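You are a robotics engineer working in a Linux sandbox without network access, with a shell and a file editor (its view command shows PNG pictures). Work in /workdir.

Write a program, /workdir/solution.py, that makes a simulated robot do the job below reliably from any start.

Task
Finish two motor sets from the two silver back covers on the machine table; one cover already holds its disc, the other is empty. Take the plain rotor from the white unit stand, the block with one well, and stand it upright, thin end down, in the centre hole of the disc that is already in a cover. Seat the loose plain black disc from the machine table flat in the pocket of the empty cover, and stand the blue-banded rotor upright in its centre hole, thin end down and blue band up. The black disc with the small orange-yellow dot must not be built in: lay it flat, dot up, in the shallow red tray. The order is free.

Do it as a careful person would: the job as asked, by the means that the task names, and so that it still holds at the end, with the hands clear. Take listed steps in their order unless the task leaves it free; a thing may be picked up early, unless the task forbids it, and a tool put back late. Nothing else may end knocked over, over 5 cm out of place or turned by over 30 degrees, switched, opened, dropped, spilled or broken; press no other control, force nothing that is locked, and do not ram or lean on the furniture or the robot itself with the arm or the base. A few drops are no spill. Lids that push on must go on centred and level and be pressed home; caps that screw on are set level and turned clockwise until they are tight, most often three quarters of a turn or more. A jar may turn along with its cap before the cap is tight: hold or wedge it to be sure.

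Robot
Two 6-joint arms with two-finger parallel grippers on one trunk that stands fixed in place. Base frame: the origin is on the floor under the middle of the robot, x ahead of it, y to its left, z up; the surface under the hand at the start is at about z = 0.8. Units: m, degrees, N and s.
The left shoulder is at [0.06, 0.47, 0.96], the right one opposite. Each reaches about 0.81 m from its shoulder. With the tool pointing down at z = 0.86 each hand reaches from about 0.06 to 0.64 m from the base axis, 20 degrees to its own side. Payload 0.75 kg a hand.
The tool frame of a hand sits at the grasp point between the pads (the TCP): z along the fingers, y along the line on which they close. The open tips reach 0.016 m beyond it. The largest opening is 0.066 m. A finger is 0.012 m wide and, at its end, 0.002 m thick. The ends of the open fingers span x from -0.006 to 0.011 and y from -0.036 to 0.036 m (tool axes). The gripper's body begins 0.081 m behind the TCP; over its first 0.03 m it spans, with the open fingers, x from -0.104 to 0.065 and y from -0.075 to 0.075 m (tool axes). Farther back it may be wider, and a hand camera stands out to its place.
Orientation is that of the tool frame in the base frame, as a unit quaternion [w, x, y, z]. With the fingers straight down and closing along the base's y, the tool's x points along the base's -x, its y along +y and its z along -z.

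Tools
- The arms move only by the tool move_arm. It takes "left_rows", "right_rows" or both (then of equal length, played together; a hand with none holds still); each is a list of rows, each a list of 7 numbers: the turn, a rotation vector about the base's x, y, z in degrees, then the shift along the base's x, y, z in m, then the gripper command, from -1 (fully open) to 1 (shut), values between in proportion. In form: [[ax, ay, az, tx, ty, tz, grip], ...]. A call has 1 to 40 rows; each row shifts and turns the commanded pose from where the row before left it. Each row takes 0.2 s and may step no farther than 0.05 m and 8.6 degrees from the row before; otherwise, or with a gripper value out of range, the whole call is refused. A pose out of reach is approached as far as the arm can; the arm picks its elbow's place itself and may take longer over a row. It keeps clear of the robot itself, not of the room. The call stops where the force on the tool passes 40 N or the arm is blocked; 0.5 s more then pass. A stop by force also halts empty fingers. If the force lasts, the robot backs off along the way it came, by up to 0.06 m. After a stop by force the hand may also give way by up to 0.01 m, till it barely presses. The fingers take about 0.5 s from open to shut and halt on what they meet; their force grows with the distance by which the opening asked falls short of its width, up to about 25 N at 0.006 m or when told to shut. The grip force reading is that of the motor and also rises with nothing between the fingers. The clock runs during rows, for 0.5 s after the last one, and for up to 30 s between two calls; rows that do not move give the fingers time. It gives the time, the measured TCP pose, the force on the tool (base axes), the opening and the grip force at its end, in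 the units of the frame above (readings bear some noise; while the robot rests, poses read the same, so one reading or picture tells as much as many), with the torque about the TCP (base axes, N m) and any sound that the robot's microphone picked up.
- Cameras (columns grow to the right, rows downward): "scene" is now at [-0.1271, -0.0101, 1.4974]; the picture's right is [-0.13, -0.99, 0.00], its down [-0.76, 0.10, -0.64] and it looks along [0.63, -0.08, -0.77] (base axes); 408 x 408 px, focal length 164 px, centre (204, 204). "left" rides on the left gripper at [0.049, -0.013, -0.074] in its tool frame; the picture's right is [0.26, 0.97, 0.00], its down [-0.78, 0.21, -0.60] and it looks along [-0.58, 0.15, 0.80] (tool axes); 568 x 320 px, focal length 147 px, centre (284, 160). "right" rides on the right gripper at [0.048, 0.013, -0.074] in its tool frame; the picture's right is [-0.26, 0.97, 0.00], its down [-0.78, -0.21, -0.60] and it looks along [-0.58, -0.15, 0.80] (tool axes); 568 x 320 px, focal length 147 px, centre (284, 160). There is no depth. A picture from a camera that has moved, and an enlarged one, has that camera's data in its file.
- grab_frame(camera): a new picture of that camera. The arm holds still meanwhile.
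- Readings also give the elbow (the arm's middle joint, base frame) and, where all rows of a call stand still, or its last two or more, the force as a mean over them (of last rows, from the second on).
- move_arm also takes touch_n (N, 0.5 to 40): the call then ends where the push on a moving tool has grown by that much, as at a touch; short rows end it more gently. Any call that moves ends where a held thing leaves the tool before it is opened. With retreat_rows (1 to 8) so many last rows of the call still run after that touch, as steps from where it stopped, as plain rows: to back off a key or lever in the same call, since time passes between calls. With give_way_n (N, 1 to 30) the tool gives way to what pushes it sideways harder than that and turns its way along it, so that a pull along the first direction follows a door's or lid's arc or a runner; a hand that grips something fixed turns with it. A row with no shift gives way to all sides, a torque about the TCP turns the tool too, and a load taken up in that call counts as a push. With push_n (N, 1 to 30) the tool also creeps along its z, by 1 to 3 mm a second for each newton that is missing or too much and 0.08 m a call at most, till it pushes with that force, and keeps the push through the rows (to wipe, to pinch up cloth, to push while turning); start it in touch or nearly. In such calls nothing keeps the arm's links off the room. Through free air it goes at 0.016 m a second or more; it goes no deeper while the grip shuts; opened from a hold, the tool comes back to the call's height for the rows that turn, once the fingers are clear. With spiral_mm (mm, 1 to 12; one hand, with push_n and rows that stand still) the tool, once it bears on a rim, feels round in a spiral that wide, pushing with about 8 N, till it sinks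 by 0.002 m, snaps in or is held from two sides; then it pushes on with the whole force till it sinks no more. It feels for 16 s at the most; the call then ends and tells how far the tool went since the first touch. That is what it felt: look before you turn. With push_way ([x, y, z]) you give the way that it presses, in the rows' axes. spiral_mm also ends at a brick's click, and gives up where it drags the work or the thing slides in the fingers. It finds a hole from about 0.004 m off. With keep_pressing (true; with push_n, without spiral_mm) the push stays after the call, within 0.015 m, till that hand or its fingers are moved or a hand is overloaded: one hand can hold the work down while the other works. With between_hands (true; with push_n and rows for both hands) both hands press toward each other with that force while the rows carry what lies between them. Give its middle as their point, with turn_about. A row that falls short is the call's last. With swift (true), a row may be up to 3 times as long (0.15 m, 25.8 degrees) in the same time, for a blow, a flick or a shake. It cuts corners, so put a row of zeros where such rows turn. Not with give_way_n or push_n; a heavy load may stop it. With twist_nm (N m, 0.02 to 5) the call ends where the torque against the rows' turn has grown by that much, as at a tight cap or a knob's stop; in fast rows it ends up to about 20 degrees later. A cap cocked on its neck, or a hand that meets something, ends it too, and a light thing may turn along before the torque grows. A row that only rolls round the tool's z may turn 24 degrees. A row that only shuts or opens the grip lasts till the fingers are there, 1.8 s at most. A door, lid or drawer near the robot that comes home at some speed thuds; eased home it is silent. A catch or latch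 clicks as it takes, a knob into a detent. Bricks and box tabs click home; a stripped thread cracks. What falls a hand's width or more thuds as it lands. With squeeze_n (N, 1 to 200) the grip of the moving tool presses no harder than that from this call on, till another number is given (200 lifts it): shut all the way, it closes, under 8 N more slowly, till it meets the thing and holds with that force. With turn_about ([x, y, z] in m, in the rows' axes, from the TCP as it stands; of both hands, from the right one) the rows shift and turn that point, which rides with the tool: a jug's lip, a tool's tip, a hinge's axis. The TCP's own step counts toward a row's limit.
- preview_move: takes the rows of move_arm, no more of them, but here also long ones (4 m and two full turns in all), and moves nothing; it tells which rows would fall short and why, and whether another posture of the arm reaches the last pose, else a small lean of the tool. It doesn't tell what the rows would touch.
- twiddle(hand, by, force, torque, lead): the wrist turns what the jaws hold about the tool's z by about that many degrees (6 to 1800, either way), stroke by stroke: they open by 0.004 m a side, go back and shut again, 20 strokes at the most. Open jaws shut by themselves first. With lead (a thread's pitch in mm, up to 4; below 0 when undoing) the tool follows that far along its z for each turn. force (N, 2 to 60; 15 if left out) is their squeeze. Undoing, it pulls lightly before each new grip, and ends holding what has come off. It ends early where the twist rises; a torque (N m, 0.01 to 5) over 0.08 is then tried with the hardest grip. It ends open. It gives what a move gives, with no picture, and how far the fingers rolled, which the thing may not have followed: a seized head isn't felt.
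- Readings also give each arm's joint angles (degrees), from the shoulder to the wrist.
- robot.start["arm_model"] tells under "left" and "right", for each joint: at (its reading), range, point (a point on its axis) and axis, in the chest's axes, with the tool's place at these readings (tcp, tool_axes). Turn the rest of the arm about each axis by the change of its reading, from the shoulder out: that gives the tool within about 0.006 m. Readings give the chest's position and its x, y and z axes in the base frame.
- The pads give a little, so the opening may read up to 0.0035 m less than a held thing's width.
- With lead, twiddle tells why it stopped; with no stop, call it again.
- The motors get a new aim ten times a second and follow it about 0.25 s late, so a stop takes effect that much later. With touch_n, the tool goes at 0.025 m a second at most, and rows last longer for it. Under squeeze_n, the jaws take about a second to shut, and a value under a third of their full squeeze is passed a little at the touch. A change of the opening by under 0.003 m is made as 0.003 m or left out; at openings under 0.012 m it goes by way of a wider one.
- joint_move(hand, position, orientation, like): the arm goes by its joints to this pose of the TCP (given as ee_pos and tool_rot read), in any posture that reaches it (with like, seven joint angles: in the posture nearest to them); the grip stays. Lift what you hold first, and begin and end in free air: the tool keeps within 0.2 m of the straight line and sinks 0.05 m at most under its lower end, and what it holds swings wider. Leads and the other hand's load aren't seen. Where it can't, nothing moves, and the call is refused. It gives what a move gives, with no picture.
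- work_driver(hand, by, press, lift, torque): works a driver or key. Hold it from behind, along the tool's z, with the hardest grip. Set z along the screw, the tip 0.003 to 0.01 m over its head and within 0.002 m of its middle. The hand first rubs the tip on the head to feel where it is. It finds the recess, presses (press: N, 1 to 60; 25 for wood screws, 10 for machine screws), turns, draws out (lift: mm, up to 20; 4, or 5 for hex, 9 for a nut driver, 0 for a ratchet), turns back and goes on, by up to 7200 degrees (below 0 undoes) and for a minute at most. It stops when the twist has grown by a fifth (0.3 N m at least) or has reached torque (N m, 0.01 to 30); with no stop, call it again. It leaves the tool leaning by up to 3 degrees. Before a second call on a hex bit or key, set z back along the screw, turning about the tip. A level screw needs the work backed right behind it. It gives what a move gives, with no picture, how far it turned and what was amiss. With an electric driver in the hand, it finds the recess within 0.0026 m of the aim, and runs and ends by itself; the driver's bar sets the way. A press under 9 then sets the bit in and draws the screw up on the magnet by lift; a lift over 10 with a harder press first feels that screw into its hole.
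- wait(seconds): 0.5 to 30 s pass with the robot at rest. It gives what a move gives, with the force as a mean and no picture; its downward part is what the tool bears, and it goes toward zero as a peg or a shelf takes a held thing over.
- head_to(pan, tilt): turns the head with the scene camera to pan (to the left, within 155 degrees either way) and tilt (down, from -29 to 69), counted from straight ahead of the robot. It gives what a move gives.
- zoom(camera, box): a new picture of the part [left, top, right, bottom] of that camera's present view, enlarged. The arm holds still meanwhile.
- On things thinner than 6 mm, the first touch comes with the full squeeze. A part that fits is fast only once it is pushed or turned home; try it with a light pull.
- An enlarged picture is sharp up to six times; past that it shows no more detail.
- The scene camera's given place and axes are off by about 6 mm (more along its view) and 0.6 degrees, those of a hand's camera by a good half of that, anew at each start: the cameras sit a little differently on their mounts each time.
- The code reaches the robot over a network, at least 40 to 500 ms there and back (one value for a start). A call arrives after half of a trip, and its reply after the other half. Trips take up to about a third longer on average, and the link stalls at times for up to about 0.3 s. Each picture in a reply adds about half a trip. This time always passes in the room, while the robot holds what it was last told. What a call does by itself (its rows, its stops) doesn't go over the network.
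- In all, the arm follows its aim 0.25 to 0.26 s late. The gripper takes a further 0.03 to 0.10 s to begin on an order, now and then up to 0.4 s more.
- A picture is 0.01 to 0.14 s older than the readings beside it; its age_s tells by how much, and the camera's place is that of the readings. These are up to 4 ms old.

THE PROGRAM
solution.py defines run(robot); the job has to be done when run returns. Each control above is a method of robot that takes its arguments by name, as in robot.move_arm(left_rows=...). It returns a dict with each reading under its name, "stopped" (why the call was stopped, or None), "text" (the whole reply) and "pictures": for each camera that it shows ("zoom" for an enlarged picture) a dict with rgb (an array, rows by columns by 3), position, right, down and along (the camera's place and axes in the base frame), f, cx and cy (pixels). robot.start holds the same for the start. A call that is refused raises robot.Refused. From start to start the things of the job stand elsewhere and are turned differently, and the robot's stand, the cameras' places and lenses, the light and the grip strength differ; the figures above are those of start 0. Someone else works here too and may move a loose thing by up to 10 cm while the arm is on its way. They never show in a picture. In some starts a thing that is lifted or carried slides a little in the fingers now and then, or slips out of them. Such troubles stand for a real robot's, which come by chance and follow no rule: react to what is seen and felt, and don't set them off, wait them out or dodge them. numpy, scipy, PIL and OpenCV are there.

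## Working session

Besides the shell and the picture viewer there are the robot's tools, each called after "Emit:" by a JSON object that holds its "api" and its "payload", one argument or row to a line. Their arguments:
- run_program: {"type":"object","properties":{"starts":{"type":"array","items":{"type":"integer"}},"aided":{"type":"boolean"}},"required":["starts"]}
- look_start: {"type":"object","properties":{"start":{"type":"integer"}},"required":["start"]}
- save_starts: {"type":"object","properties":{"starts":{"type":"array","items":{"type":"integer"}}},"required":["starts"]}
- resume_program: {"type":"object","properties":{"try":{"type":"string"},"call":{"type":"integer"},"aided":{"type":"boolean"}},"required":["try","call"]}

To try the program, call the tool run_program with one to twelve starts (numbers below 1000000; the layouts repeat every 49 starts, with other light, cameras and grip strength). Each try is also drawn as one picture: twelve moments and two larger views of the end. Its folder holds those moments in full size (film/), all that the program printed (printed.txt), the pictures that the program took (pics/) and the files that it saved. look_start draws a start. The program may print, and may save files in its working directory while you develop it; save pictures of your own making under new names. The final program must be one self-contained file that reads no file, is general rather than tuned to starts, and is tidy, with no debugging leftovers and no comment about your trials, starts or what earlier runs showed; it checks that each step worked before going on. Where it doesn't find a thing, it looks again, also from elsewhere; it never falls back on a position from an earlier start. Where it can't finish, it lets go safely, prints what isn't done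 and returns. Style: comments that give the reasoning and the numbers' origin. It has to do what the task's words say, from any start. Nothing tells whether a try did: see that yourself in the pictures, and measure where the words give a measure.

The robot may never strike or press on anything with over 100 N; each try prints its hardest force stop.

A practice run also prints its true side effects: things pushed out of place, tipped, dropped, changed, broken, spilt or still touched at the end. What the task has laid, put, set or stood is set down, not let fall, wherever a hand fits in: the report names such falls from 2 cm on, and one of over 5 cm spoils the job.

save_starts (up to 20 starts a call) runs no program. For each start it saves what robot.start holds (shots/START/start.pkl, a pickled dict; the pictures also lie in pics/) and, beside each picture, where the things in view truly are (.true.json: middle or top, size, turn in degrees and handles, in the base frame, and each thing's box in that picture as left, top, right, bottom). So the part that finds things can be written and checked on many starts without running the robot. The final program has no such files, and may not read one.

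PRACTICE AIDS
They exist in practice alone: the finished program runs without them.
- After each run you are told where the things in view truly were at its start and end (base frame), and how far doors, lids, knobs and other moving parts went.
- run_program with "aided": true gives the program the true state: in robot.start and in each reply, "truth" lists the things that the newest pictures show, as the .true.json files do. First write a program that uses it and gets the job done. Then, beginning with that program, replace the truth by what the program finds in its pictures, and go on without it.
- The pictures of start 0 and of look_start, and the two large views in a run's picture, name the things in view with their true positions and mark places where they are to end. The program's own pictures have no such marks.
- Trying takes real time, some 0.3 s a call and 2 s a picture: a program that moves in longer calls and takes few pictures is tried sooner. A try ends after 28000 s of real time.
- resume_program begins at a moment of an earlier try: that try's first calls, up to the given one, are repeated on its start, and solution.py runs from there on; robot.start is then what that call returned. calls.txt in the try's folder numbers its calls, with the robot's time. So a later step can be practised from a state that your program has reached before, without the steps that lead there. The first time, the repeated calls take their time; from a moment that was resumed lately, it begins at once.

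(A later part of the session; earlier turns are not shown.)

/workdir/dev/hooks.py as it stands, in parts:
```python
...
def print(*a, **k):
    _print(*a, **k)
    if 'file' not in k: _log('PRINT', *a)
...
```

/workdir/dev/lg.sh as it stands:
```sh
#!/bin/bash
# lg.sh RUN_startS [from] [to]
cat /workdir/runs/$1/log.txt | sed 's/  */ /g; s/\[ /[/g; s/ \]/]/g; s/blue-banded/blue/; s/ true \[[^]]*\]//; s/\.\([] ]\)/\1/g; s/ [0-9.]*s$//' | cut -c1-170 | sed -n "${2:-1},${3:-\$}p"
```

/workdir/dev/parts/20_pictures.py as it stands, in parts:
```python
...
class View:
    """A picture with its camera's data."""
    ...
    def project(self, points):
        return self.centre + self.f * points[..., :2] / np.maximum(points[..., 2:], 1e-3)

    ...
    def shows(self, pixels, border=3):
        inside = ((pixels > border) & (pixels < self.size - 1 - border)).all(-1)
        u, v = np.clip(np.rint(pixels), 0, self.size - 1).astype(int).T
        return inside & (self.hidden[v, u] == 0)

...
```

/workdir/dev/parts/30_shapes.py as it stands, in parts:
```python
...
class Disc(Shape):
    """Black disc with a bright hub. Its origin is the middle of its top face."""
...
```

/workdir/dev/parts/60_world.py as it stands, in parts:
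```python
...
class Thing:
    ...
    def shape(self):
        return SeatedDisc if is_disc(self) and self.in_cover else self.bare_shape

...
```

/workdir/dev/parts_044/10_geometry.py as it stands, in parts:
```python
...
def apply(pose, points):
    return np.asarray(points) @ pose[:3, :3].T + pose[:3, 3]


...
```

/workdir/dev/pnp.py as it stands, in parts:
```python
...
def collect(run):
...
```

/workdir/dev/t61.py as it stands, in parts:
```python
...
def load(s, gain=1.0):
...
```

```bash
cd /workdir/dev; cat parts/50_arm.py; cat parts/10_geometry.py
```

```text
# ---------------------------------------------------------------- one arm

class Arm:
    """Where the tool truly is, and how to bring it somewhere in spite of the joints' friction.

    The joints read wrong by a fixed angle each (zero), the tool lies a little off even then
    (wander), and the camera sits a little off its place (mount). All three are in the belief.
    """

    # Friction holds a joint until the command leads it by this much, either way. The
    # shoulder's grows with its torque.
    PLAY = np.array([0.14, 0.45, 0.42, 0.18, 0.24, 0.2]) * DEG
    PLAY_PER_NM = np.array([0, 0.12, 0, 0.1, 0, 0]) * DEG
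    # How far a joint sinks under a load's torque, and under the arm's own, which is mostly balanced.
    GIVE_PER_NM = np.array([0, 0.38, 0.2, 0.8, 0.5, 0.5]) * DEG
    OWN_GIVE_PER_NM = np.array([0, 0.19, 0.06, 0.8, 0.45, 0]) * DEG
    # A rotor is near the payload. Above about 11.3 N m (as Chain.torques counts them) the
    # shoulder still holds and sinks, but no longer rises.
    SHOULDER_LIMIT = 10.7
    # Below this reading of the elbow, the friction of shoulder and elbow (4 and 2 N m) reads as
    # over 40 N if they pull opposite ways. So an idle one leans the other's way, by this much of
    # its play; the elbow's play is no more than the doubt in its aim.
    STRAIGHT, LEAN = 46 * DEG, np.array([0.6, 2.0])
    # A joint that is moved at all sticks again about this far from where it should.
    SCATTER = np.array([0.06, 0.11, 0.12, 0.2, 0.2, 0.18]) * DEG
    # Spreads, from the errors that the task states: 2 to 6 degrees at the tool, most of it
    # in the roll of the forearm; 3 mm (more along its view) and 0.3 degrees at the camera.
    ZERO = np.array([1.5, 1.0, 1.2, 3.5, 1.5, 1.5]) * DEG
    WANDER, MOUNT = spreads(1.2, 0.5), spreads((3, 3, 5), 0.3)

    def __init__(self, robot, belief, side):
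        self.robot, self.belief, self.side = robot, belief, side
        self.chain = Chain(robot.start, side)
        self.keys = [(side, "zero"), (side, "wander"), (side, "mount")]
        for key, sigma in zip(self.keys, (self.ZERO, self.WANDER, self.MOUNT)):
            belief.reset(key, sigma)
        self.read_pose = self.reading(robot.start)
        self.mount = inverse(self.read_pose) @ View(robot.start["pictures"][side]).read_pose
        self.friction, self.limit = np.ones(6), self.SHOULDER_LIMIT
        self.grip, self.held, self.held_width = -1.0, None, 0.0
        self.borne = 1.0        # the share of the held thing's weight that the arm takes
        self.note(robot.start)
        self.take_over()

    def take_over(self):
        """At the start and after a stop the command counts from the measured pose, though the arm
        has already sunk: by about 0.7 of its sag, as friction bears the rest."""
        sag = twist_between(self.read_pose, self.chain.pose(self.aim(self.joints)))
        self.command, self.bias = self.read_pose, -0.7 * self.as_bias(sag)

    def as_bias(self, twist):
        """The bias of the command is a shift, and a turn in the tool's own axes."""
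        return np.r_[twist[:3], twist[3:] @ self.read_pose[:3, :3]]

    def reading(self, reply):
        w, x, y, z = reply[self.side + "_tool_rot"]
        return frame(reply[self.side + "_ee_pos"], Rotation.from_quat([x, y, z, w]).as_matrix())

    def note(self, reply):
        self.rounded = np.radians(reply[self.side + "_joint angles"])[Chain.JOINTS]
        self.opening = reply[self.side + "_gripper_width"]
        self.note_pose(self.reading(reply))

    def note_pose(self, pose):
        travel = np.linalg.norm(twist_between(self.read_pose, pose) * [1, 1, 1, 0.2, 0.2, 0.2])
        self.belief.fade(self.keys[1], np.exp(-travel / 0.25), self.WANDER)
        # The joints are reported to 0.1 degrees, which is a millimetre at the tool; the pose,
        # good to 0.1 mm and 0.07 degrees, supplies the finer part.
        rough, jacobian = self.chain.jacobian(self.rounded)
        spread = np.diag(spreads(0.1, 0.07) ** 2) / (0.03 * DEG) ** 2
        finer = jacobian.T @ np.linalg.solve(jacobian @ jacobian.T + spread, twist_between(rough, pose))
        self.joints, self.read_pose = self.rounded + finer, pose

    def tool_at(self, joints):
        return nudged(self.chain.pose(joints + self.belief[self.keys[0]]), self.belief[self.keys[1]])

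    @property
    def tool(self):
        return self.tool_at(self.joints)

    @property
    def camera_in_tool(self):
        return corrected(self.mount, self.belief[self.keys[2]])

    def in_range(self, joints, leeway=0.0):
        low, high = self.chain.roomy.T
        return ((joints > low - leeway) & (joints < high + leeway)).all()

    def joints_for(self, goal, leeway=0.0):
        """The readings at which the tool truly is at the goal, or None if there are none."""
        joints = self.chain.solve(nudged(goal, -self.belief[self.keys[1]]))
        if joints is None:
            return None
        joints = joints - self.belief[self.keys[0]]
        return joints if self.in_range(joints, leeway) else None

    def torques(self, joints, thing=None):
        thing = thing or self.held
        return self.chain.torques(joints, self.borne * thing.shape.MASS if thing else 0.0)

    def overload(self, joints, thing=None):
        """By how much the shoulder is too weak to rise here with a thing (or with what it holds)."""
        return sum(self.torques(joints, thing))[1] - self.limit

    def can_go(self, joints, onward):
        return onward[1] >= joints[1] or self.overload(joints) < 0

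    def aim(self, joints, way=0.0):
        """The command that holds the joints at these readings, or draws them along a way."""
        own, load = self.torques(joints)
        sag = self.OWN_GIVE_PER_NM * own + self.GIVE_PER_NM * load
        return joints - sag + way * self.friction * (self.PLAY + self.PLAY_PER_NM * np.abs(own + load))

    def send(self, aims):
        """Command these joint angles, a row each."""
        rows = []
        for aim in aims:
            goal = shifted(self.chain.pose(aim), self.bias[:3]) @ frame(axes=rot(self.bias[3:]))
            step = twist_between(self.command, goal)
            parts = int(max(np.linalg.norm(step[:3]) / 0.048, np.linalg.norm(step[3:]) / (8.3 * DEG))) + 1
            rows += [[*(step[3:] / parts / DEG).tolist(), *(step[:3] / parts).tolist(), self.grip]] * parts
            self.command = goal
        for first in range(0, len(rows), 40):
            reply = self.robot.move_arm(**{self.side + "_rows": rows[first:first + 40]})
            self.note(reply)
            if reply["stopped"]:
                self.take_over()
                raise Trouble(f"the {self.side} arm stopped: {reply['stopped']}")

    def staggered(self, path):
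        """Where shoulder and straight elbow would turn opposite ways, the one that raises the hand goes first."""
        steps, result = np.diff(path, axis=0), [path[0]]
        opposed = (steps[:, 1] * steps[:, 2] < 0) & (np.minimum(path[:-1, 2], path[1:, 2]) < self.STRAIGHT)
        raising = opposed * np.where(steps[:, 1] < 0, 1, 2)
        for joint, rows in itertools.groupby(range(len(steps)), raising.__getitem__):
            stretch, first = path[1:][list(rows)], np.arange(6) == joint
            if joint:
                stretch = np.vstack([np.where(first, stretch, result[-1]), np.where(first, stretch[-1], stretch)])
            result += list(stretch)
        return np.array(result)

    def follow(self, path, free=True):
        """Go through these joint readings; free means that the hand touches nothing.

        Each joint's command leads it by its play and its sag. At the end the lead is taken
        back, or the joint would creep on. What is still missing then corrects the lead.
        """
        path = np.vstack([self.joints, path])
        path = self.staggered(path) if free else path
        ways = np.tanh(np.diff(path, axis=0) / (0.01 * DEG))
        aims, last = [], None
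        for before, joints, lead in zip(path, path[1:], ways.copy()):
            is_straight = free and min(before[2], joints[2]) < self.STRAIGHT
            if is_straight:
                lead[1:3] += self.LEAN * (1 - np.abs(lead[1:3])) * lead[2:0:-1]
            if last is None:    # take up the play first
                aims.append(self.aim(before, 0.8 * lead))
            elif is_straight and np.abs(lead - last)[1:3].max() > 1:    # slowly, as the shoulder trails
                aims += [self.aim(before, between) for between in np.linspace(last, lead, 5)]
            aims.append(self.aim(joints, lead))
            last = lead
        self.send([*aims, aims[-1], self.aim(path[-1])])
        short = (path[-1] - self.joints) * np.abs(ways[-1])
        if short[1] < -1.5 * DEG and self.overload(self.joints) > -1.5:     # it stalls sooner than thought
            self.limit += min(0, self.overload(self.joints) - 0.4)
        elif free:
            if np.abs(path[-1] - path[0]).max() < 2 * DEG:  # the sag is unchanged, so doubt the friction too
                play = np.abs(aims[-1] - self.aim(path[-1])) + 0.1 * DEG
                self.friction = np.clip(self.friction + 0.25 * ways[-1] * short / play, 0.7, 1.4)
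                short = 0.6 * short
            self.bias = self.bias + self.as_bias(self.chain.jacobian(self.joints)[1] @ (0.7 * short))
            self.bias = np.clip(self.bias, -spreads((25, 25, 45), 6), spreads(25, 6))

    def miss(self, joints, part, goal):
        """What a part (a frame in the tool) lacks of a goal, as a twist, and its Jacobian.

        Discs and rotors are round, so a turn about the part's z does not count as a miss.
        """
        tool, jacobian = self.tool_at(joints), self.chain.jacobian(joints + self.belief[self.keys[0]])[1]
        pose = tool @ part
        jacobian[:3] += np.cross(jacobian[3:].T, pose[:3, 3] - tool[:3, 3]).T
        return np.r_[goal[:3, 3] - pose[:3, 3], np.cross(pose[:3, 2], goal[:3, 2])], jacobian

    def step_by(self, chosen, error, jacobian, tolerance):
        """The step of some joints that best removes an error, and what it is expected to leave."""
        error, rates = error / tolerance, jacobian * chosen / tolerance[:, None]
        step = np.linalg.solve(rates.T @ rates + np.eye(6) / (3 * DEG) ** 2, rates.T @ error)
        return step, ((error - rates @ step) ** 2).sum() + ((rates * self.SCATTER) ** 2).sum()

    def line(self, part, goal, step=10 * MM, tolerance=spreads(0.1, (0.1, 0.1, 3)), free=True):
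        """Bring a part straight to a goal. Where the shoulder cannot rise, the hand swings
        round the part's axis, which lets the elbow do the lifting."""
        start = self.tool @ part
        twist = self.miss(self.joints, part, goal)[0]
        count = int(max(np.linalg.norm(twist[:3]) / step, np.linalg.norm(twist[3:]) / (3 * DEG))) + 1
        path = [self.joints]
        for k in range(count):
            waypoint = nudged(start, twist * (k + 1) / count)
            for chosen in (1, 1, 1, 1, 1, 1), (1, 0, 1, 1, 1, 1):
                joints = path[-1]
                for _ in range(3):
                    joints = joints + self.step_by(chosen, *self.miss(joints, part, waypoint), tolerance)[0]
                if self.can_go(path[-1], joints):
                    break
            if not self.in_range(joints, 10 * DEG):
                raise Trouble(f"the {self.side} arm does not reach")
            path.append(joints)
        self.follow(path[1:], free)

    def shift(self, shift, **options):
        part = upright_at(self.tool)
        self.line(part, shifted(self.tool @ part, shift), **options)

    def drag(self, shift):
        """Slide the held thing over the table, which bears most of its weight."""
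        self.borne = 0.3
        try:
            self.shift(shift, step=5 * MM, free=False)
        finally:
            self.borne = 1.0

    def edge_toward(self, part, goal, tolerance):
        """A small move, by those joints whose help is worth more than their scatter."""
        miss = self.miss(self.joints, part, goal)
        options = [self.step_by(chosen, *miss, tolerance) for chosen in itertools.product((0, 1), repeat=6)][1:]
        ends = (self.joints + step for step, _ in sorted(options, key=lambda option: option[1]))
        self.follow([next(end for end in ends if self.can_go(self.joints, end))])

    def settle(self, part, goal, tolerance, tries=6):
        """Correct until a part is within the tolerance of its goal; whether it is."""
        for count in range(tries + 1):
            error = self.miss(self.joints, part, goal)[0] / tolerance
            if max(np.hypot(*error[:2]), np.abs(error[2:]).max()) < 1:
                return True
            if count < tries:
                self.edge_toward(part, goal, tolerance)
        return False

    def arc(self, part):
        """How a part moves for each unit that the shoulder alone raises it."""
        rates = self.miss(self.joints, part, self.tool)[1][:3, 1]
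        return rates / rates[2]

    def dip(self, part, goal):
        """Lower a part to a goal's height by the shoulder alone, on its known arc.

        Two joints never break free together, and the part would stray by 2 mm on the way.
        """
        error, jacobian = self.miss(self.joints, part, goal)
        self.follow([self.joints + np.eye(6)[1] * max(error[2] / jacobian[2, 1], 0.1 * DEG)], free=False)

    def set_jaws(self, opening):
        """Open to a width, or shut with 0. The command is linear from 66 mm to nothing."""
        self.grip = float(np.clip(1 - opening / (33 * MM), -1, 1))
        self.send([self.aim(self.joints)] * 4)


"""Finish two motor sets: a disc and an upright rotor in each cover, the dotted disc in the tray.

A rotor's foot finds its hole only from 1.5 mm off, while the arms read wrong by millimetres and
degrees and have no usable force sense. So the job is done by sight:

* Each part has a model outline, which is fitted to the edges of enlarged pictures.
* One Kalman filter holds the parts' poses together with the errors of the arms and the cameras.
  What is held and where it is to go are seen in the same picture, so these errors cancel.
* Hand, grip and way are chosen by the room that they leave and by what the shoulder can lift.
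* Each step is checked. After any trouble the table is surveyed again and the job goes on from
  what is seen there. It ends when a last look from the head shows everything in place.

Lengths are in metres and angles in radians; a pose is a 4 x 4 matrix, and a twist is a shift
followed by a rotation vector.
"""

import collections
import contextlib
import functools
import itertools

import cv2
import numpy as np
from scipy.spatial.transform import Rotation

MM = 0.001
DEG = np.pi / 180
UP = np.array([0.0, 0.0, 1.0])
TABLE_Z = 0.8           # as the task gives it; the filter refines it


class Trouble(Exception):
    """A step did not come out as it should; the text says what was seen."""


# ---------------------------------------------------------------- geometry

def rot(vector):
    """Rotation matrix of a rotation vector."""
    return cv2.Rodrigues(np.asarray(vector, float))[0]


def rotvec(matrix):
    """Rotation vector of a rotation matrix (the direct form is exact for small turns)."""
    cos = (np.trace(matrix) - 1) / 2
    if cos < -0.9:
        return Rotation.from_matrix(matrix).as_rotvec()
    skew = (matrix - matrix.T)[[2, 0, 1], [1, 2, 0]] / 2
    sin = np.linalg.norm(skew)
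    return skew * (np.arctan2(sin, cos) / sin if sin > 1e-9 else 1.0)


def unit(v):
    return np.asarray(v, float) / np.linalg.norm(v, axis=-1, keepdims=True)


def frame(place=(0, 0, 0), axes=None):
    pose = np.eye(4)
    pose[:3, 3] = place
    if axes is not None:
        pose[:3, :3] = axes
    return pose


def inverse(pose):
    return frame(-pose[:3, :3].T @ pose[:3, 3], pose[:3, :3].T)


def apply(pose, points):
    return np.asarray(points) @ pose[:3, :3].T + pose[:3, 3]


def nudged(pose, twist):
    """The pose shifted by twist[:3] and turned about its own origin by twist[3:]."""
    return frame(pose[:3, 3] + twist[:3], rot(twist[3:]) @ pose[:3, :3])


def corrected(pose, twist):
    """The same for a twist in the pose's own axes."""
    return pose @ nudged(np.eye(4), twist)


def shifted(pose, shift):
    return frame(pose[:3, 3] + shift, pose[:3, :3])


def upright_at(pose):
    """A frame with the base's axes at the origin of a pose, in that pose's coordinates."""
    return frame(axes=pose[:3, :3].T)


def twist_between(start, end):
    return np.r_[end[:3, 3] - start[:3, 3], rotvec(end[:3, :3] @ start[:3, :3].T)]


def spreads(shift_mm, turn_degrees):
    """Spread of a twist: three shifts and three turns, each given once for all or singly."""
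    return np.r_[np.ones(3) * shift_mm * MM, np.ones(3) * turn_degrees * DEG]


def attitude(heading, lean):
    """Tool axes with the fingers leaning from straight down toward a heading, the jaws level.

    With a positive lean the hand's camera is on the low side and looks under what is held.
    """
    return rot(heading * UP) @ rot([0, -lean, 0]) @ np.diag([-1.0, 1.0, -1.0])


def bearing(v):
    return np.arctan2(v[1], v[0])


def angle_about(axis, start, end):
    """The turn about an axis that brings one direction nearest to another."""
    return np.arctan2(np.linalg.det([axis, start, end]), start @ end - (axis @ start) * (axis @ end))


def tilt_of(pose):
    return np.arccos(np.clip(pose[2, 2], -1, 1))


def circle(count):
    """Level unit vectors all round."""
    angles = np.arange(count) * 2 * np.pi / count
    return np.stack([np.cos(angles), np.sin(angles), 0 * angles], 1)


class Chain:
    """One arm's kinematics in the base frame, from the model that the robot reports."""

    JOINTS = [0, 1, 3, 4, 5, 6]     # the third of the seven readings is a fixed joint

    def __init__(self, start, side):
        model = start["arm_model"][side]
        chest = np.array(start["chest position"])
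        self.at = np.radians(model["at"])[self.JOINTS]
        self.points = np.array(model["point"])[self.JOINTS] + chest
        self.axes = unit(np.array(model["axis"])[self.JOINTS])
        left, _, right = np.linalg.svd(np.array(model["tool_axes"]).T)
        self.tool = frame(np.array(model["tcp"]) + chest, left @ right)
        self.shoulder = self.points[1]
        self.range = np.radians(model["range"])[self.JOINTS]
        # Plans keep off the joint stops, off the stretched elbow (straight at 11 degrees) and
        # off the straight wrist, where the robot's own solver would flip the forearm.
        self.roomy = self.range + np.array([4, -4]) * DEG
        self.roomy[2, 0] = 24 * DEG
        self.roomy[3] = -140 * DEG, 140 * DEG
        self.roomy[4, 0] = 16 * DEG

    def forward(self, joints):
        """Tool pose, and the place and direction of each joint's axis."""
        turn, shift = np.eye(3), np.zeros(3)
        points, axes = np.empty((6, 3)), np.empty((6, 3))
        for i in range(6):
            points[i], axes[i] = turn @ self.points[i] + shift, turn @ self.axes[i]
            turn = turn @ rot(self.axes[i] * (joints[i] - self.at[i]))
            shift = points[i] - turn @ self.points[i]
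        return frame(shift, turn) @ self.tool, points, axes

    def pose(self, joints):
        return self.forward(joints)[0]

    def jacobian(self, joints):
        pose, points, axes = self.forward(joints)
        return pose, np.vstack([np.cross(axes, pose[:3, 3] - points).T, axes.T])

    def torques(self, joints, load):
        """Gravity's torque on each joint (N m): of the arm itself, and of a load (kg) at the TCP.

        The masses of upper arm, forearm and hand are those usual for an arm of this build.
        """
        pose, points, axes = self.forward(joints)
        shoulder, elbow, wrist = points[[1, 2, 4]]
        places = np.array([0.26 * shoulder + 0.74 * elbow, 0.37 * elbow + 0.63 * wrist,
                           (wrist + pose[:3, 3]) / 2, pose[:3, 3]])
        per_kg = (np.cross(places[:, None] - points, -9.81 * UP) * axes).sum(2)
        per_kg[0, 2:] = per_kg[1, 3:] = 0
        return np.array([0.79, 0.74, 0.7]) @ per_kg[:3], load * per_kg[3]

    def solve(self, goal):
        """Joint angles for a tool pose, elbow up and wrist bent forward; None if out of reach.

        The wrist's three axes meet in a point, so each joint in turn has one thing to aim.
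        """
        shoulder, elbow, wrist = self.points[[1, 2, 4]]
        target = apply(goal @ inverse(self.tool), wrist) - shoulder
        upper, fore = np.linalg.norm([elbow - shoulder, wrist - elbow], axis=1)
        cos_bend = (target @ target - upper ** 2 - fore ** 2) / (2 * upper * fore)
        if abs(cos_bend) > 1:
            return None
        joints = self.at.copy()
        joints[2] += np.arccos(cos_bend) - angle_about(self.axes[2], elbow - shoulder, wrist - elbow)
        for i, column in ((0, None), (1, None), (3, 2), (4, 2), (5, 0)):
            pose, points, axes = self.forward(joints)
            now, wanted = (points[4] - shoulder, target) if i < 2 else (pose[:3, column], goal[:3, column])
            joints[i] += angle_about(axes[i], now, wanted)
        return (joints + np.pi) % (2 * np.pi) - np.pi
```

```bash
cd /workdir/dev; cat sl.sh st.sh; for r in $(ls ../runs | cut -c1-3 | sort -u | tail -26); do n=$(ls -d ../runs/${r}_* | wc -l); a=$(cat ../runs/${r}_*/printed.txt | grep -c "dotted disc is not in the fingers"); b=$(cat ../runs/${r}_*/printed.txt | grep -c "plain disc is not in the fingers");  c=$(cat ../runs/${r}_*/printed.txt | grep -c "rotor is not in the fingers"); d=$(cat ../runs/${r}_*/printed.txt | grep -c "has slid"); e=$(grep -l "Not done" ../runs/${r}_*/printed.txt | sed 's/.*start//; s/\/.*//' | tr '\n' ' '); echo "$r n=$n dotted=$a plain=$b rotor=$c slid=$d notdone: $e"; done
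```

```text
#!/bin/bash
for d in "$@"; do r=$(basename $d); [ -f $d/log.txt ] && ./lg.sh $r | awk -v r=$r '/TAKE/{n=$4" "$5} /taken/{t=$1;m=""} / line miss| travel |relieved| edge | dip /{m=m substr($3,1,1)} /left the tool|has slid|not in the fingers/{ if($1!=last && ($0 ~ /left the tool|has slid/ || prev !~ /provoked|left the tool/)) {print r, n, "dt", $1-t, m, $9,$10,$11; last=$1}} {prev=$0}'; done | cut -c1-100
#!/bin/bash
# st.sh RUN : one line of events per start
for d in /workdir/runs/$1_start*; do r=$(basename $d); echo "$r: $(./lg.sh $r | awk '/TAKE/{printf " T:%s%s/%s%s", substr($4,1,1), substr($5,1,1), substr($6,1,1), $8} /SET/{printf " S"} / dip /{printf "."} /PUSH/{printf " PUSH"} /DRAG/{printf "d"} /DROP/{printf " DROP"} /HERE/{printf " HERE"} /ASIDE/{printf " ASIDE"} /SEARCH/{printf " SEARCH"} /INHAND/{printf " INHAND"} /STOCK/{printf " |"} /MISSING/{printf " miss:%s",$4} /BLIND/{printf " b:%s%s",substr($4,1,1),substr($5,1,1)} /FORGET/{printf " F:%s%s",substr($4,1,1),substr($5,1,1)} /PRINT/{printf " !"} /Traceback/{printf " CRASH"}')"; done
022 n=4 dotted=1 plain=0 rotor=1 slid=0 notdone: 
023 n=1 dotted=0 plain=0 rotor=0 slid=0 notdone: 
024 n=4 dotted=2 plain=0 rotor=0 slid=0 notdone: 8 
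025 n=6 dotted=2 plain=2 rotor=1 slid=0 notdone: 
026 n=8 dotted=5 plain=2 rotor=1 slid=0 notdone: 22 
027 n=1 dotted=0 plain=0 rotor=0 slid=0 notdone: 
028 n=3 dotted=0 plain=0 rotor=1 slid=4 notdone: 20 
029 n=4 dotted=2 plain=0 rotor=3 slid=0 notdone: 1 2 4 
030 n=4 dotted=0 plain=0 rotor=0 slid=0 notdone: 18 2 24 28 
031 n=8 dotted=0 plain=0 rotor=0 slid=0 notdone: 
032 n=12 dotted=1 plain=0 rotor=1 slid=0 notdone: 
033 n=10 dotted=1 plain=0 rotor=2 slid=0 notdone: 
034 n=8 dotted=2 plain=1 rotor=0 slid=0 notdone: 
035 n=4 dotted=0 plain=0 rotor=1 slid=0 notdone: 
036 n=1 dotted=0 plain=0 rotor=0 slid=0 notdone: 
037 n=4 dotted=0 plain=0 rotor=0 slid=0 notdone: 65 
038 n=6 dotted=0 plain=0 rotor=0 slid=0 notdone: 72 75 
039 n=8 dotted=0 plain=0 rotor=0 slid=0 notdone: 
040 n=4 dotted=0 plain=0 rotor=0 slid=0 notdone: 
041 n=4 dotted=0 plain=0 rotor=0 slid=0 notdone: 
042 n=1 dotted=0 plain=0 rotor=0 slid=0 notdone: 
043 n=3 dotted=2 plain=0 rotor=0 slid=0 notdone: 
044 n=10 dotted=1 plain=0 rotor=2 slid=0 notdone: 80 98 
045 n=4 dotted=0 plain=0 rotor=0 slid=0 notdone: 1 
046 n=10 dotted=1 plain=0 rotor=1 slid=0 notdone: 
047 n=12 dotted=3 plain=4 rotor=0 slid=0 notdone: 113 
```

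```bash
cd /workdir/dev; cat hooks.py; cat x_drop.py; cat build.sh; cat lib.py
```

```text
# ================================================================ development only
import pickle, time, traceback, os
np.set_printoptions(suppress=True, linewidth=220, precision=1)
_LOG = None; _STATE = dict(truth=[], clock=0, n=0, calls=0); _U = np.repeat([MM, DEG], 3)
def _log(*a): print('%6.1f c%-3d' % (_STATE['clock'], _STATE['calls']), *a, file=_LOG, flush=True)
_NAMES = {'stand': 'white unit stand', 'tray': 'red reject tray', 'filled cover': 'back cover', 'empty cover': 'back cover', 'built-in disc': 'inertia disc',
          'plain disc': 'inertia disc', 'dotted disc': 'test disc', 'plain rotor': 'rotor', 'blue-banded rotor': 'blue banded rotor'}
_OFF = {'stand': .034, 'tray': .015, 'filled cover': .012, 'empty cover': .012, 'built-in disc': -.0045, 'plain disc': -.0045, 'dotted disc': -.0032, 'plain rotor': .013, 'blue-banded rotor': .013}
def _err(thing):
    c = apply(thing.pose, _OFF[thing.name] * UP)
    T = [x for x in _STATE['truth'] if x['name'] == _NAMES[thing.name] and 'centre' in x]
    if not T: return 'at %s tilt %.1f' % (c * 1e3, tilt_of(thing.pose) / DEG)
    k = min(T, key=lambda x: np.linalg.norm(x['centre'] - c))
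    return 'err %s tilt %.1f/%s true %s' % ((c - k['centre']) * 1e3, tilt_of(thing.pose) / DEG, k.get('tilt'), k['centre'])
class _Robot:
    def __init__(s, r): s.r = r; s.start = r.start; s.Refused = r.Refused
    def __getattr__(s, name):
        def call(**kw):
            r = getattr(s.r, name)(**kw); _STATE['calls'] += 1
            if 'truth' in r and r.get('pictures'):
                new = [x for x in r['truth'] if 'centre' in x]
                twin = lambda x, y: x['name'] == y['name'] and (x['name'] not in ('back cover', 'inertia disc') or np.linalg.norm(np.subtract(x['centre'], y['centre'])) < 0.06)
                _STATE['truth'] = [x for x in _STATE['truth'] if not any(twin(x, y) for y in new)] + new
            _STATE['clock'] = r.get('clock', _STATE['clock']); _STATE['last'] = r
            return r
        return call
_best_fit = best_fit
def best_fit(view, outline_at, pose, spread, *a):
    f = _best_fit(view, outline_at, pose, spread, *a); _STATE['fit'] = (f, outline_at, pose, spread); return f
_measure = World.measure
def _m(self, view, eye, thing):
    t = time.process_time(); r = _measure(self, view, eye, thing); f, outline_at, pose, spread = _STATE['fit']; _STATE['n'] += 1
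    _log('  v%03d' % _STATE['n'], eye.name, thing.name, 'HELD' if thing.holder else '', 'ok' if r else 'FAIL', 'f%d' % view.f,
         f and 'sup %.2f n %d sur %.1f' % (f.support, f.count, f.surprise), _err(thing), '%.1fs' % (time.process_time() - t))
    if eye.arm or thing.holder:
        im = np.clip(view.rgb, 0, 255).astype(np.uint8).copy()
        for P, c in ((pose, (0, 255, 0)), (f and f.pose, (255, 0, 0))):
            if P is not None:
                for p in in_picture(view, outline_at(P), P)[1]: im[int(round(p[1])), int(round(p[0]))] = c
        cv2.imwrite('v%03d.png' % _STATE['n'], im[:, :, ::-1])
    if eye.arm or thing.holder or _STATE.get('saved') is not view or not r:
        _STATE['saved'] = view
        pickle.dump(dict(rgb=cv2.imencode('.png', np.clip(view.rgb, 0, 255).astype(np.uint8))[1], f=view.f, centre=view.centre, hidden=np.packbits(view.hidden), pose=pose, spread=spread, shape=thing.shape.__name__, name=thing.name, held=bool(thing.holder),
                     screens=self.screens(thing), fit=f and f.pose, ok=bool(r), eye=eye.name, read_pose=view.read_pose, truth=_STATE['truth'], joints=eye.arm and eye.arm.joints), open('v%03d.pkl' % _STATE['n'], 'wb'))
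    return r
World.measure = _m
def _wrap(cls, name, after=None, before=None):
    old = getattr(cls, name)
    def new(self, *a, **k):
        if before: _log(before(self, *a, **k))
        r = old(self, *a, **k)
        if after: _log(after(self, r, *a, **k))
        return r
    setattr(cls, name, new)
_wrap(World, 'find', lambda s, r, v, e, t: 'find %s %s' % (t.name, 'MISSING' if t.base is None else '%s %s' % (t.shape.__name__, _err(t))))
_wrap(World, 'measure_fingers', lambda s, r, a: 'fingers %s %s %s' % (a.side, a in s.measured, s.belief[a.keys[2]] / _U))
def _F(s): return np.array(_STATE['last'][s.side + '_ft_force']).round().astype(int)
_wrap(Arm, 'line', lambda s, r, p, g, *a, **k: ' line miss %s F %s over %.1f' % (-s.miss(s.joints, p, g)[0][:5] / _U[:5], _F(s), s.overload(s.joints)))
_wrap(Arm, 'edge_toward', lambda s, r, p, g, *a, **k: ' edge miss %s F %s' % (-s.miss(s.joints, p, g)[0][:5] / _U[:5], _F(s)))
_wrap(Arm, 'dip', lambda s, r, p, g: ' dip miss %s F %s' % (-s.miss(s.joints, p, g)[0][:5] / _U[:5], _F(s)))
_wrap(Planner, 'relieve', lambda s, r, a: ' relieved q %s over %.1f limit %.1f' % (a.joints / DEG, a.overload(a.joints), a.limit))
_follow = Arm.follow; _MOVES = []
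def _f(self, path, free=True):
    before = self.joints.copy(); full = np.vstack([before, path]); way = np.tanh((full[-1] - full[-2]) / (0.01 * DEG)); aim = self.chain.solve(shifted(self.chain.pose(self.aim(full[-1], way)), self.bias[:3]) @ frame(axes=rot(self.bias[3:])))
    _follow(self, path, free)
    _MOVES.append(dict(side=self.side, mass=self.held.shape.MASS if self.held else 0, path=full, way=way, aim=aim, after=self.joints.copy(), F=_STATE['last'][self.side + '_ft_force'], learn=free, call=_STATE['calls']))
    pickle.dump(_MOVES, open('moves.pkl', 'wb'))
Arm.follow = _f
_wrap(Arm, 'set_jaws', lambda s, r, o: ' jaws %.0f -> %.1f' % (o / MM, s.opening / MM))
_wrap(Planner, 'travel', lambda s, r, a, g: ' travel %s to %s miss %s q %s zero %s' % (a.side, g[:3, 3] * 1e3, twist_between(g, a.tool) / _U, a.joints / DEG, a.belief[a.keys[0]] / DEG))
_wrap(Job, 'take', lambda s, r, t, a, g, st: 'taken; grip error %s' % (twist_between(g, inverse(t.local)) / _U), lambda s, t, a, g, st: 'TAKE %s %s lean %.0f' % (t.name, a.side, np.arccos(-g[2, 2]) / DEG))
_wrap(Job, 'set_down', None, lambda s, a, b: 'SET %s' % a.held.name)
_wrap(Job, 'check_seat', lambda s, r, a, d: 'seat %s %s' % (d.is_seated, d.local[:3, 3] / MM))
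_wrap(Job, 'push_home', None, lambda s, d: 'PUSH')
_wrap(Job, 'put_aside', None, lambda s, a, b=None: 'ASIDE %s %s' % (a.held.name, b and b.poses[0][:3, 2:].T))
_wrap(Job, 'put_down_here', None, lambda s, a: 'HERE')
_wrap(Arm, 'drag', None, lambda s, d: 'DRAG %s' % (d / MM))
_wrap(Job, 'take_stock', lambda s, r: 'STOCK done %s' % [int(s.is_done(t)) for t in s.anchors])
_wrap(Job, 'search_by_hand', None, lambda s: 'SEARCH')
_print = print
def print(*a, **k):
    _print(*a, **k)
    if 'file' not in k: _log('PRINT', *a)
_run = run
def run(robot):
    global _LOG
    _LOG = open('log.txt', 'w'); t = time.time(); pickle.dump(robot.start, open('start.pkl', 'wb'))
    try: _run(_Robot(robot))
    except Exception: _log(traceback.format_exc()); _print('CRASH', traceback.format_exc().splitlines()[-1])
    _log('END real %.0f cpu %.0f' % (time.time() - t, time.process_time()))
_wrap(World, 'find_in_hand', lambda s, r, a: 'INHAND %s local %s %s' % (a.held.name, a.held.local[:3, 3] / MM, _err(a.held)))
_DROPS = {'plain rotor': 2, 'blue-banded rotor': 2, 'dotted disc': 2, 'plain disc': 1}
_RNG = {}
_bring = Job.bring_over
def _bo(self, arm, berth):
    rng = _RNG.setdefault('r', np.random.default_rng(int(arm.robot.start['left_ee_pos'][0] * 1e5) + _SEED)); name = arm.held.name
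    if _DROPS[name] <= 0 or berth.anchor is None: return _bring(self, arm, berth)
    _DROPS[name] -= 1; old_follow, old_relieve = arm.follow, self.planner.relieve; state = dict(relieving=False)
    def relieve(a):
        state['relieving'] = True
        try: old_relieve(a)
        finally: state['relieving'] = False
    def follow(path, free=True):
        if state['relieving']: return old_follow(path, free)
        k = rng.integers(1, len(path) + 1); old_follow(path[:k], free); _log('DROP', name, '%d/%d' % (k, len(path)), arm.held.place / MM, 'tilt %.0f' % (tilt_of(arm.held.pose) / DEG))
        arm.set_jaws(66 * MM); arm.set_jaws(0); raise Trouble('provoked')
    arm.follow, self.planner.relieve = follow, relieve
    try: return _bring(self, arm, berth)
    finally: del arm.follow, self.planner.relieve
Job.bring_over = _bo
_SEED = 0
_print2 = print
def print(*a, **k):
    if 'file' in k: return _print(*a, **k)
    _log('PRINT', *a)
    if str(a[0]).startswith('Not'): _print(*a)
#!/bin/bash
cd /workdir/dev; if [ "$1" = final ]; then cat parts/*.py > ../solution.py; else cat parts/*.py hooks.py $1 > ../solution.py; fi; python3 -m py_compile ../solution.py
import glob,pickle,time,sys
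exec(''.join(open(f).read() for f in sorted(glob.glob('/workdir/dev/parts/*.py'))))
np.set_printoptions(suppress=True,linewidth=220,precision=2)
```

```bash
cd /workdir/dev; cat parts/20_pictures.py parts/40_belief.py
```

```text
# ---------------------------------------------------------------- pictures

# What an edge of an outline looks like. The first three have a sign: the named quantity grows
# along the edge's normal. Polished steel mirrors its surroundings, so its edges have none.
BRIGHTER, BLUER, REDDER, ANY_EDGE = range(4)

# Colours in a View of the whole table, scaled so that the table is a neutral grey of about 150.
COLOURS = {
    "black": lambda r, g, b: r + g + b < 3 * 65,
    "bright": lambda r, g, b: r + g + b > 3 * 100,
    "red": lambda r, g, b: r > 1.35 * g + 5,
    "blue": lambda r, g, b: (b > 1.35 * r + 12) & (b > 1.08 * g),
    "yellow": lambda r, g, b: (r > 1.3 * b + 25) & (g > b + 15),
}


def sample(image, pixels):
    """Bilinear samples at an (n, m, 2) array of pixels."""
    pixels = pixels.astype(np.float32)
    return cv2.remap(image, pixels[..., 0], pixels[..., 1], cv2.INTER_LINEAR)


class View:
    """A picture with its camera's data."""

    def __init__(self, picture):
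        self.rgb, self.f = picture["rgb"], picture["f"]
        self.centre = np.array([picture["cx"], picture["cy"]]) - 0.5    # as an array index
        self.size = np.array(self.rgb.shape[1::-1])
        left, _, right = np.linalg.svd(np.stack([picture[k] for k in ("right", "down", "along")], 1))
        self.read_pose = frame(picture["position"], left @ right)
        # Scaled to a fixed level, so that thresholds hold in any light.
        self.level = 150 / max(np.percentile(self.rgb[::4, ::4].mean(2), 80), 60)
        self.tint = np.percentile(self.rgb[::4, ::4], 60, axis=(0, 1)) + 1.0
        self.hidden = np.zeros(self.rgb.shape[:2], np.uint8)    # where the fingers are
        self._gradients, self._fields = {}, {}

    def project(self, points):
        return self.centre + self.f * points[..., :2] / np.maximum(points[..., 2:], 1e-3)

    def from_above(self, camera, low, high, pixel):
        """What a camera at the same place would show of the table between two corners if it
        looked straight down. There a thing keeps its size wherever it lies."""
        centre = np.array([camera[0, 3] - low[0], high[1] - camera[1, 3]]) / pixel
        xs, ys = np.meshgrid(np.arange(low[0] + pixel / 2, high[0], pixel), np.arange(high[1] - pixel / 2, low[1], -pixel))
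        pixels = self.project(apply(inverse(camera), np.stack([xs, ys, 0 * xs + TABLE_Z], -1)))
        view = View(dict(rgb=sample(self.rgb, pixels), f=(camera[2, 3] - TABLE_Z) / pixel, cx=centre[0], cy=centre[1],
                         position=camera[:3, 3], right=[1, 0, 0], down=[0, -1, 0], along=-UP))
        view.level = self.level
        return view

    def pixel_rates(self, points, origin):
        """How the pixels of points move with a twist of their body about origin: (n, 2, 6)."""
        rates = np.zeros((len(points), 2, 3))
        rates[:, 0, 0] = rates[:, 1, 1] = 1
        rates[:, :, 2] = -points[:, :2] / points[:, 2:]
        rates *= (self.f / points[:, 2])[:, None, None]
        return np.concatenate([rates, np.cross((points - origin)[:, None], rates)], 2)

    def shows(self, pixels, border=3):
        inside = ((pixels > border) & (pixels < self.size - 1 - border)).all(-1)
        u, v = np.clip(np.rint(pixels), 0, self.size - 1).astype(int).T
        return inside & (self.hidden[v, u] == 0)

    def share(self, colour, points):
        """What share of the points that show has this colour; none if hardly any show."""
        pixels = self.project(points)
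        u, v = np.rint(pixels[self.shows(pixels)]).astype(int).T
        balanced = self.rgb[v, u] * self.level * self.tint.mean() / self.tint
        return COLOURS[colour](*balanced.T).mean() if len(u) > 5 else 0.0

    def gradients(self, blur):
        """Gradients (along u, along v) of brightness, blueness and redness."""
        if blur not in self._gradients:
            rgb = (self.rgb * self.level).astype(np.float32)
            red, green, blue = cv2.split(cv2.GaussianBlur(rgb, (0, 0), blur))
            layers = cv2.merge([(red + green + blue) / 3, blue - red, red - green])
            self._gradients[blur] = [cv2.Sobel(layers, cv2.CV_32F, *way, scale=blur / 8)
                                     for way in ((1, 0), (0, 1))]
        return self._gradients[blur]

    def field(self, look, blur):
        """Edge directions as two layers, of length near 1 on clear edges and near 0 on grain."""
        if (look, blur) not in self._fields:
            du, dv = self.gradients(blur)
            if look == ANY_EDGE:    # the doubled angle takes the sign away
                size = (du ** 2 + dv ** 2).sum(2) + 3.0 ** 2
                layers = (du ** 2 - dv ** 2).sum(2) / size, 2 * (du * dv).sum(2) / size
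            else:
                du, dv = du[..., look], dv[..., look]
                size = np.sqrt(du ** 2 + dv ** 2 + 5.0 ** 2)
                layers = du / size, dv / size
            self._fields[look, blur] = layers
        return self._fields[look, blur]

    def score_shifts(self, pixels, normals, looks, reach, blur, stride, shares=1.0):
        """How well an outline lies on edges (1: all of it) at each shift up to reach pixels."""
        steps = int(np.ceil(reach / stride))
        pad = steps * stride
        total = np.zeros((2 * steps + 1, 2 * steps + 1), np.float32)
        doubled = np.stack([normals[:, 0] ** 2 - normals[:, 1] ** 2, 2 * normals.prod(1)], 1)
        weights = (np.where(looks == ANY_EDGE, doubled.T, normals.T) * shares).T.astype(np.float32)
        centres = np.rint(pixels).astype(int)
        first = np.maximum(0, -((centres - pad) // stride))     # clip the window to the picture
        last = np.minimum(2 * steps, (self.size - 1 - centres + pad) // stride) + 1
        low, high = centres - pad + first * stride, centres - pad + (last - 1) * stride + 1
        for look, weight, a, b, c, d in itertools.compress(zip(looks, weights, first, last, low, high),
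                                                           (last > first).all(1)):
            for layer, factor in zip(self.field(look, blur), weight):
                total[a[1]:b[1], a[0]:b[0]] += factor * layer[c[1]:d[1]:stride, c[0]:d[0]:stride]
        offsets = np.arange(-pad, pad + 1, stride)
        return total / len(pixels), np.stack(np.meshgrid(offsets, offsets), -1)

    def find_edges(self, pixels, normals, looks, reach):
        """Distance along each normal to the best edge within reach, and whether there is one."""
        steps = np.arange(-reach, reach + 0.1, 0.5)
        line = pixels[:, None] + normals[:, None] * steps[:, None]
        du, dv = (sample(layers, line) for layers in self.gradients(1.0))
        nu, nv = normals[:, 0, None, None], normals[:, 1, None, None]
        across, along = du * nu + dv * nv, du * nv - dv * nu
        rows, layer, signless = np.arange(len(pixels)), np.minimum(looks, 2), looks == ANY_EDGE
        across, along = (np.where(signless[:, None], np.linalg.norm(g, axis=2), g[rows, :, layer])
                         for g in (across, along))
        middle = across[:, 1:-1]
        peak = ((middle >= across[:, :-2]) & (middle >= across[:, 2:]) & (middle > 3.5)
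                & (np.abs(along[:, 1:-1]) < 0.4 * middle + 1))
        # Reflections inside steel are often stronger than its outline, so strength counts
        # little there and nearness decides.
        merit = np.where(signless[:, None], np.minimum(middle, 10), np.minimum(middle, 30))
        best = (peak * merit / (1 + (steps[1:-1] / reach) ** 2)).argmax(1)
        a, b, c = (across[rows, best + k] for k in range(3))
        fraction = np.clip((a - c) / np.minimum(2 * (a - 2 * b + c), -1e-6), -0.5, 0.5)
        return steps[best + 1] + 0.5 * fraction, peak[rows, best]


# ---------------------------------------------------------------- what is known, and how well

class Belief:
    """A Kalman filter over named blocks of small corrections."""

    def __init__(self):
        self.mean, self.cov, self.blocks = np.zeros(0), np.zeros((0, 0)), {}

    def reset(self, key, sigma):
        """Make a block zero, with this spread and no tie to the others."""
        if key not in self.blocks:
            self.blocks[key] = np.arange(len(sigma)) + len(self.mean)
            self.mean, self.cov = np.pad(self.mean, (0, len(sigma))), np.pad(self.cov, (0, len(sigma)))
        self.fade(key, 0, sigma)

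    def fade(self, key, keep, sigma):
        """Keep this share of a block; the rest becomes unknown again, with spread sigma."""
        index = self.blocks[key]
        self.mean[index] *= keep
        self.cov[index] *= keep
        self.cov[:, index] *= keep
        self.loosen(key, np.sqrt(1 - keep ** 2) * np.asarray(sigma))

    def loosen(self, key, sigma):
        index = self.blocks[key]
        self.cov[index, index] += np.square(sigma)

    def __getitem__(self, key):
        return self.mean[self.blocks[key]]

    def linearise(self, pose_of, keys):
        """A pose that depends on these blocks, and the Jacobian of its twist."""
        pose, jacobian = pose_of(), np.zeros((6, len(self.mean)))
        for i in np.concatenate([self.blocks[key] for key in keys]):
            self.mean[i] += 1e-5
            jacobian[:, i] = twist_between(pose, pose_of()) / 1e-5
            self.mean[i] -= 1e-5
        return pose, jacobian

    def update(self, pose_of, keys, fit):
        """Take in a fitted outline. Iterated, because the arms' errors reach several degrees."""
        before = self.mean.copy()
        for _ in range(3):
            pose, jacobian = self.linearise(pose_of, keys)
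            rows = fit.rows @ jacobian
            news = fit.values - fit.rows @ twist_between(fit.pose, pose) + rows @ (self.mean - before)
            gain = np.linalg.solve(rows @ self.cov @ rows.T + np.eye(len(rows)), rows @ self.cov).T
            self.mean = before + gain @ news
        keep = np.eye(len(self.mean)) - gain @ rows
        self.cov = keep @ self.cov @ keep.T + gain @ gain.T


class Fit:
    """An outline laid on a picture's edges, starting from a pose in the camera's frame.

    outline_at(pose) gives the rows that show; prior and spread are the expected pose and the
    covariance of its twist. Afterwards rows @ twist = values is what the edges say, in units
    of their own uncertainty, and support is the share of the outline that lies on an edge.
    """

    EDGE_NOISE = 0.8    # px; more than the grain gives, as neighbouring errors go together
    FIRM = 0.5          # a support that chance hardly gives

    def __init__(self, view, outline_at, pose, prior, spread, misfit):
        self.support, self.count, self.pose = 0.0, 0, pose
        weight = np.linalg.inv(spread + 1e-12 * np.eye(6))
        for reach in (5, 3.5, 2.5, 2, 2):
            points, pixels, normals, looks = in_picture(view, outline_at(self.pose), self.pose)
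            if len(points) < 12:
                return
            offset, found = view.find_edges(pixels, normals, looks, reach)
            rates = np.einsum("nk,nkj->nj", normals, view.pixel_rates(points, self.pose[:3, 3]))
            away, step = twist_between(prior, self.pose), np.zeros(6)
            for _ in range(4):      # Cauchy weights leave out edges that belong to other things
                trust = found / (1 + ((offset - rates @ step) / (0.3 * reach)) ** 2)
                weighted = rates.T * trust / self.EDGE_NOISE ** 2
                step = np.linalg.solve(weighted @ rates + weight, weighted @ offset - weight @ away)
            self.pose, offset = nudged(self.pose, step), offset - rates @ step
        on_edge = found & (np.abs(offset) < 1.0 + 0.15 * MM * view.f / self.pose[2, 3])
        self.support, self.count = on_edge.mean(), int(on_edge.sum())
        self.even_support = np.mean(on_edge * evened(normals))
        away = twist_between(prior, self.pose)
        self.surprise = np.sqrt(away @ weight @ away)
        # Errors that all points share: the model's own (more if it may have caught on reflections),
        # its misfit (which reads as distance, or as a lean toward the eye), the picture's centre
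        # and the blur's bias (0.25 px each).
        sight, own = self.pose[:3, 3], spreads(0.1, 0.3) if self.support > self.FIRM else spreads(2, 2)
        shared = np.c_[rates * own, misfit * rates[:, :3] @ sight,
                       misfit * rates[:, 3:] @ np.cross(unit(sight), self.pose[:3, 2]),
                       0.25 * normals, np.full(len(normals), 0.25)]
        noise = np.diag(self.EDGE_NOISE ** 2 / np.maximum(trust, 1e-6)) + shared @ shared.T
        white = np.linalg.solve(np.linalg.cholesky(noise), np.c_[rates, offset])
        basis, self.rows = np.linalg.qr(white[:, :6])
        self.values = basis.T @ white[:, 6]


def evened(normals):
    """Weights by which a long outline's ends count as much as its sides. Straight clutter
    often fits the sides, but not the ends."""
    rarity = np.einsum("ni,ij,nj->n", normals, np.linalg.inv(normals.T @ normals + np.eye(2)), normals)
    return rarity / rarity.mean()


def in_picture(view, rows, pose):
    """Camera points, pixels, pixel normals and looks of those rows that the picture shows."""
    points = apply(pose, rows[:, :3])
    pixels = view.project(points)
    along, outward = (view.project(points + 1e-4 * rows[:, k:k + 3] @ pose[:3, :3].T) - pixels
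                      for k in (3, 6))
    normals = unit(along[:, ::-1] * [1, -1] + 1e-12)
    normals *= np.where((normals * outward).sum(1) < 0, -1, 1)[:, None]
    shown = view.shows(pixels) & (points[:, 2] > 0.02)
    return points[shown], pixels[shown], normals[shown], rows[shown, 9].astype(int)


def search(view, outline_at, pose, spread, tries=80):
    """Where the outline lies best, as (score, pose) with the best first.

    All shifts in the picture that the spread allows are scored; what the spread leaves open
    besides (distance, tilt) is drawn at random, as often as it changes the outline's shape.
    """
    points = in_picture(view, outline_at(pose), pose)[0]
    if len(points) < 12:
        return []
    rates = view.pixel_rates(points, pose[:3, 3])
    mean_rate = rates.mean(0)
    shift_cov = mean_rate @ spread @ mean_rate.T + np.eye(2)
    by_shift = spread @ mean_rate.T @ np.linalg.inv(shift_cov)
    rest = spread - by_shift @ mean_rate @ spread
    values, vectors = np.linalg.eigh(rest)
    root = vectors * np.sqrt(np.maximum(values, 0))
    change = np.sqrt(((rates @ root) ** 2).sum() / len(points))     # px
    blur = 2.0 if view.f / pose[2, 3] > 2000 else 1.2               # finer than 0.5 mm a pixel?
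    reach = min(3.5 * np.sqrt(np.linalg.eigvalsh(shift_cov)[1]) + 2, 160)
    draws = np.random.default_rng(0).normal(size=(int(np.clip(4 * change ** 2, 1, tries)), 6))
    draws[0] = 0
    found = []
    for draw in draws:
        guess = nudged(pose, root @ draw)
        _, pixels, normals, looks = in_picture(view, outline_at(guess), guess)
        if len(pixels) < 0.6 * len(points):
            continue
        scores, shifts = view.score_shifts(pixels, normals, looks, reach, blur, round(blur))
        scores -= 0.004 * ((shifts @ np.linalg.inv(shift_cov)) * shifts).sum(-1)    # prefer the near
        best = np.unravel_index(scores.argmax(), scores.shape)
        found.append((scores[best], nudged(guess, by_shift @ shifts[best])))
    return sorted(found, key=lambda entry: -entry[0])


def best_fit(view, outline_at, pose, spread, misfit=Shape.misfit):
    """The best supported fit among the search's best guesses, or None."""
    fits = [Fit(view, outline_at, guess, pose, spread, misfit)
            for _, guess in search(view, outline_at, pose, spread)[:6]]
    fits = [fit for fit in fits if fit.count >= 12]
    return max(fits, key=lambda fit: fit.support - 0.004 * fit.surprise ** 2, default=None)
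```

```bash
cd /workdir/dev; cp -r parts parts_047; cat > t70.py <<'EOF'
from lib import *
import gc
def mk(d):
    rgb=cv2.imdecode(d['rgb'],1)
    R=d['read_pose']
    v=View(dict(rgb=rgb,f=d['f'],cx=d['centre'][0]+.5,cy=d['centre'][1]+.5,position=R[:3,3],right=R[:3,0],down=R[:3,1],along=R[:3,2]))
    v.hidden=np.unpackbits(d['hidden'])[:rgb.shape[0]*rgb.shape[1]].reshape(rgb.shape[:2])
    return v
def stat(v,pose):
    px=v.project(apply(pose,Disc.spots)); px=px[v.shows(px)]
    if len(px)<100: return None
    u,w=np.rint(px).astype(int).T; b=v.rgb[w,u].mean(1)*v.level
    return np.median(b), np.sort(b)[-2], np.sort(b)[-3], len(b)
if __name__=='__main__':
    out=[]
    for run in sorted(glob.glob('../runs/04[4-7]_start*')):
        names=[l.split()[2] for l in open(run+'/log.txt') if ' v' in l[:16] and (' plain disc ' in l or ' dotted disc ' in l) and ' ok ' in l]
        for n in names:
            try: d=pickle.load(open(f'{run}/{n}.pkl','rb'))
            except FileNotFoundError: continue
            if d['shape']!='Disc': continue
            s=stat(mk(d),d['fit'])
            if s: out.append((run[8:],n,d['name'],d['eye'],d['held'],d['fit'][2,3]/d['f']*1e3,*s))
        gc.collect()
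    pickle.dump(out,open('/tmp/tops.pkl','wb'))
    for name in ('plain disc','dotted disc'):
        for scene in (0,1):
            a=np.array([o[5:] for o in out if o[2]==name and (o[3]=='scene')==scene])
            print(name,'scene' if scene else 'hand',len(a)); 
            for k,l in ((1,'median'),(2,'2nd'),(3,'3rd')): print('  ',l,np.percentile(a[:,k],[0,1,10,50,90,100]))
            print('   diff',np.percentile(a[:,2]-a[:,1],[0,1,10,50,90,100]),'ratio',np.percentile(a[:,2]/a[:,1],[0,1,10,50,90,100]))
EOF
OMP_NUM_THREADS=1 python3 t70.py; cat ../runs/047_start113/pics/132_zoom.json | head -c 700
```

```text
plain disc hand 345
   median [  9.45  11.39  25.54  33.55  50.95 102.72]
   2nd [ 87.74  98.93 140.57 174.33 220.31 315.86]
   3rd [ 46.86  65.12 115.22 157.97 197.76 267.96]
   diff [ 27.73  49.94 110.14 139.26 176.91 266.01] ratio [ 1.39  1.73  3.64  5.14  6.94 19.64]
plain disc scene 0
{"position": [0.3421, -0.1125, 1.1], "right": [0.2198, 0.9728, 0.0731], "down": [0.3361, -0.1459, 0.9305], "along": [0.9159, -0.1799, -0.359], "f": 588.4, "cx": 0.0, "cy": 640.0, "age_s": 0.094}Traceback (most recent call last):
  File "/workdir/dev/t70.py", line 30, in <module>
    for k,l in ((1,'median'),(2,'2nd'),(3,'3rd')): print('  ',l,np.percentile(a[:,k],[0,1,10,50,90,100]))
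                                                                              ~^^^^^
IndexError: too many indices for array: array is 1-dimensional, but 2 were indexed
```

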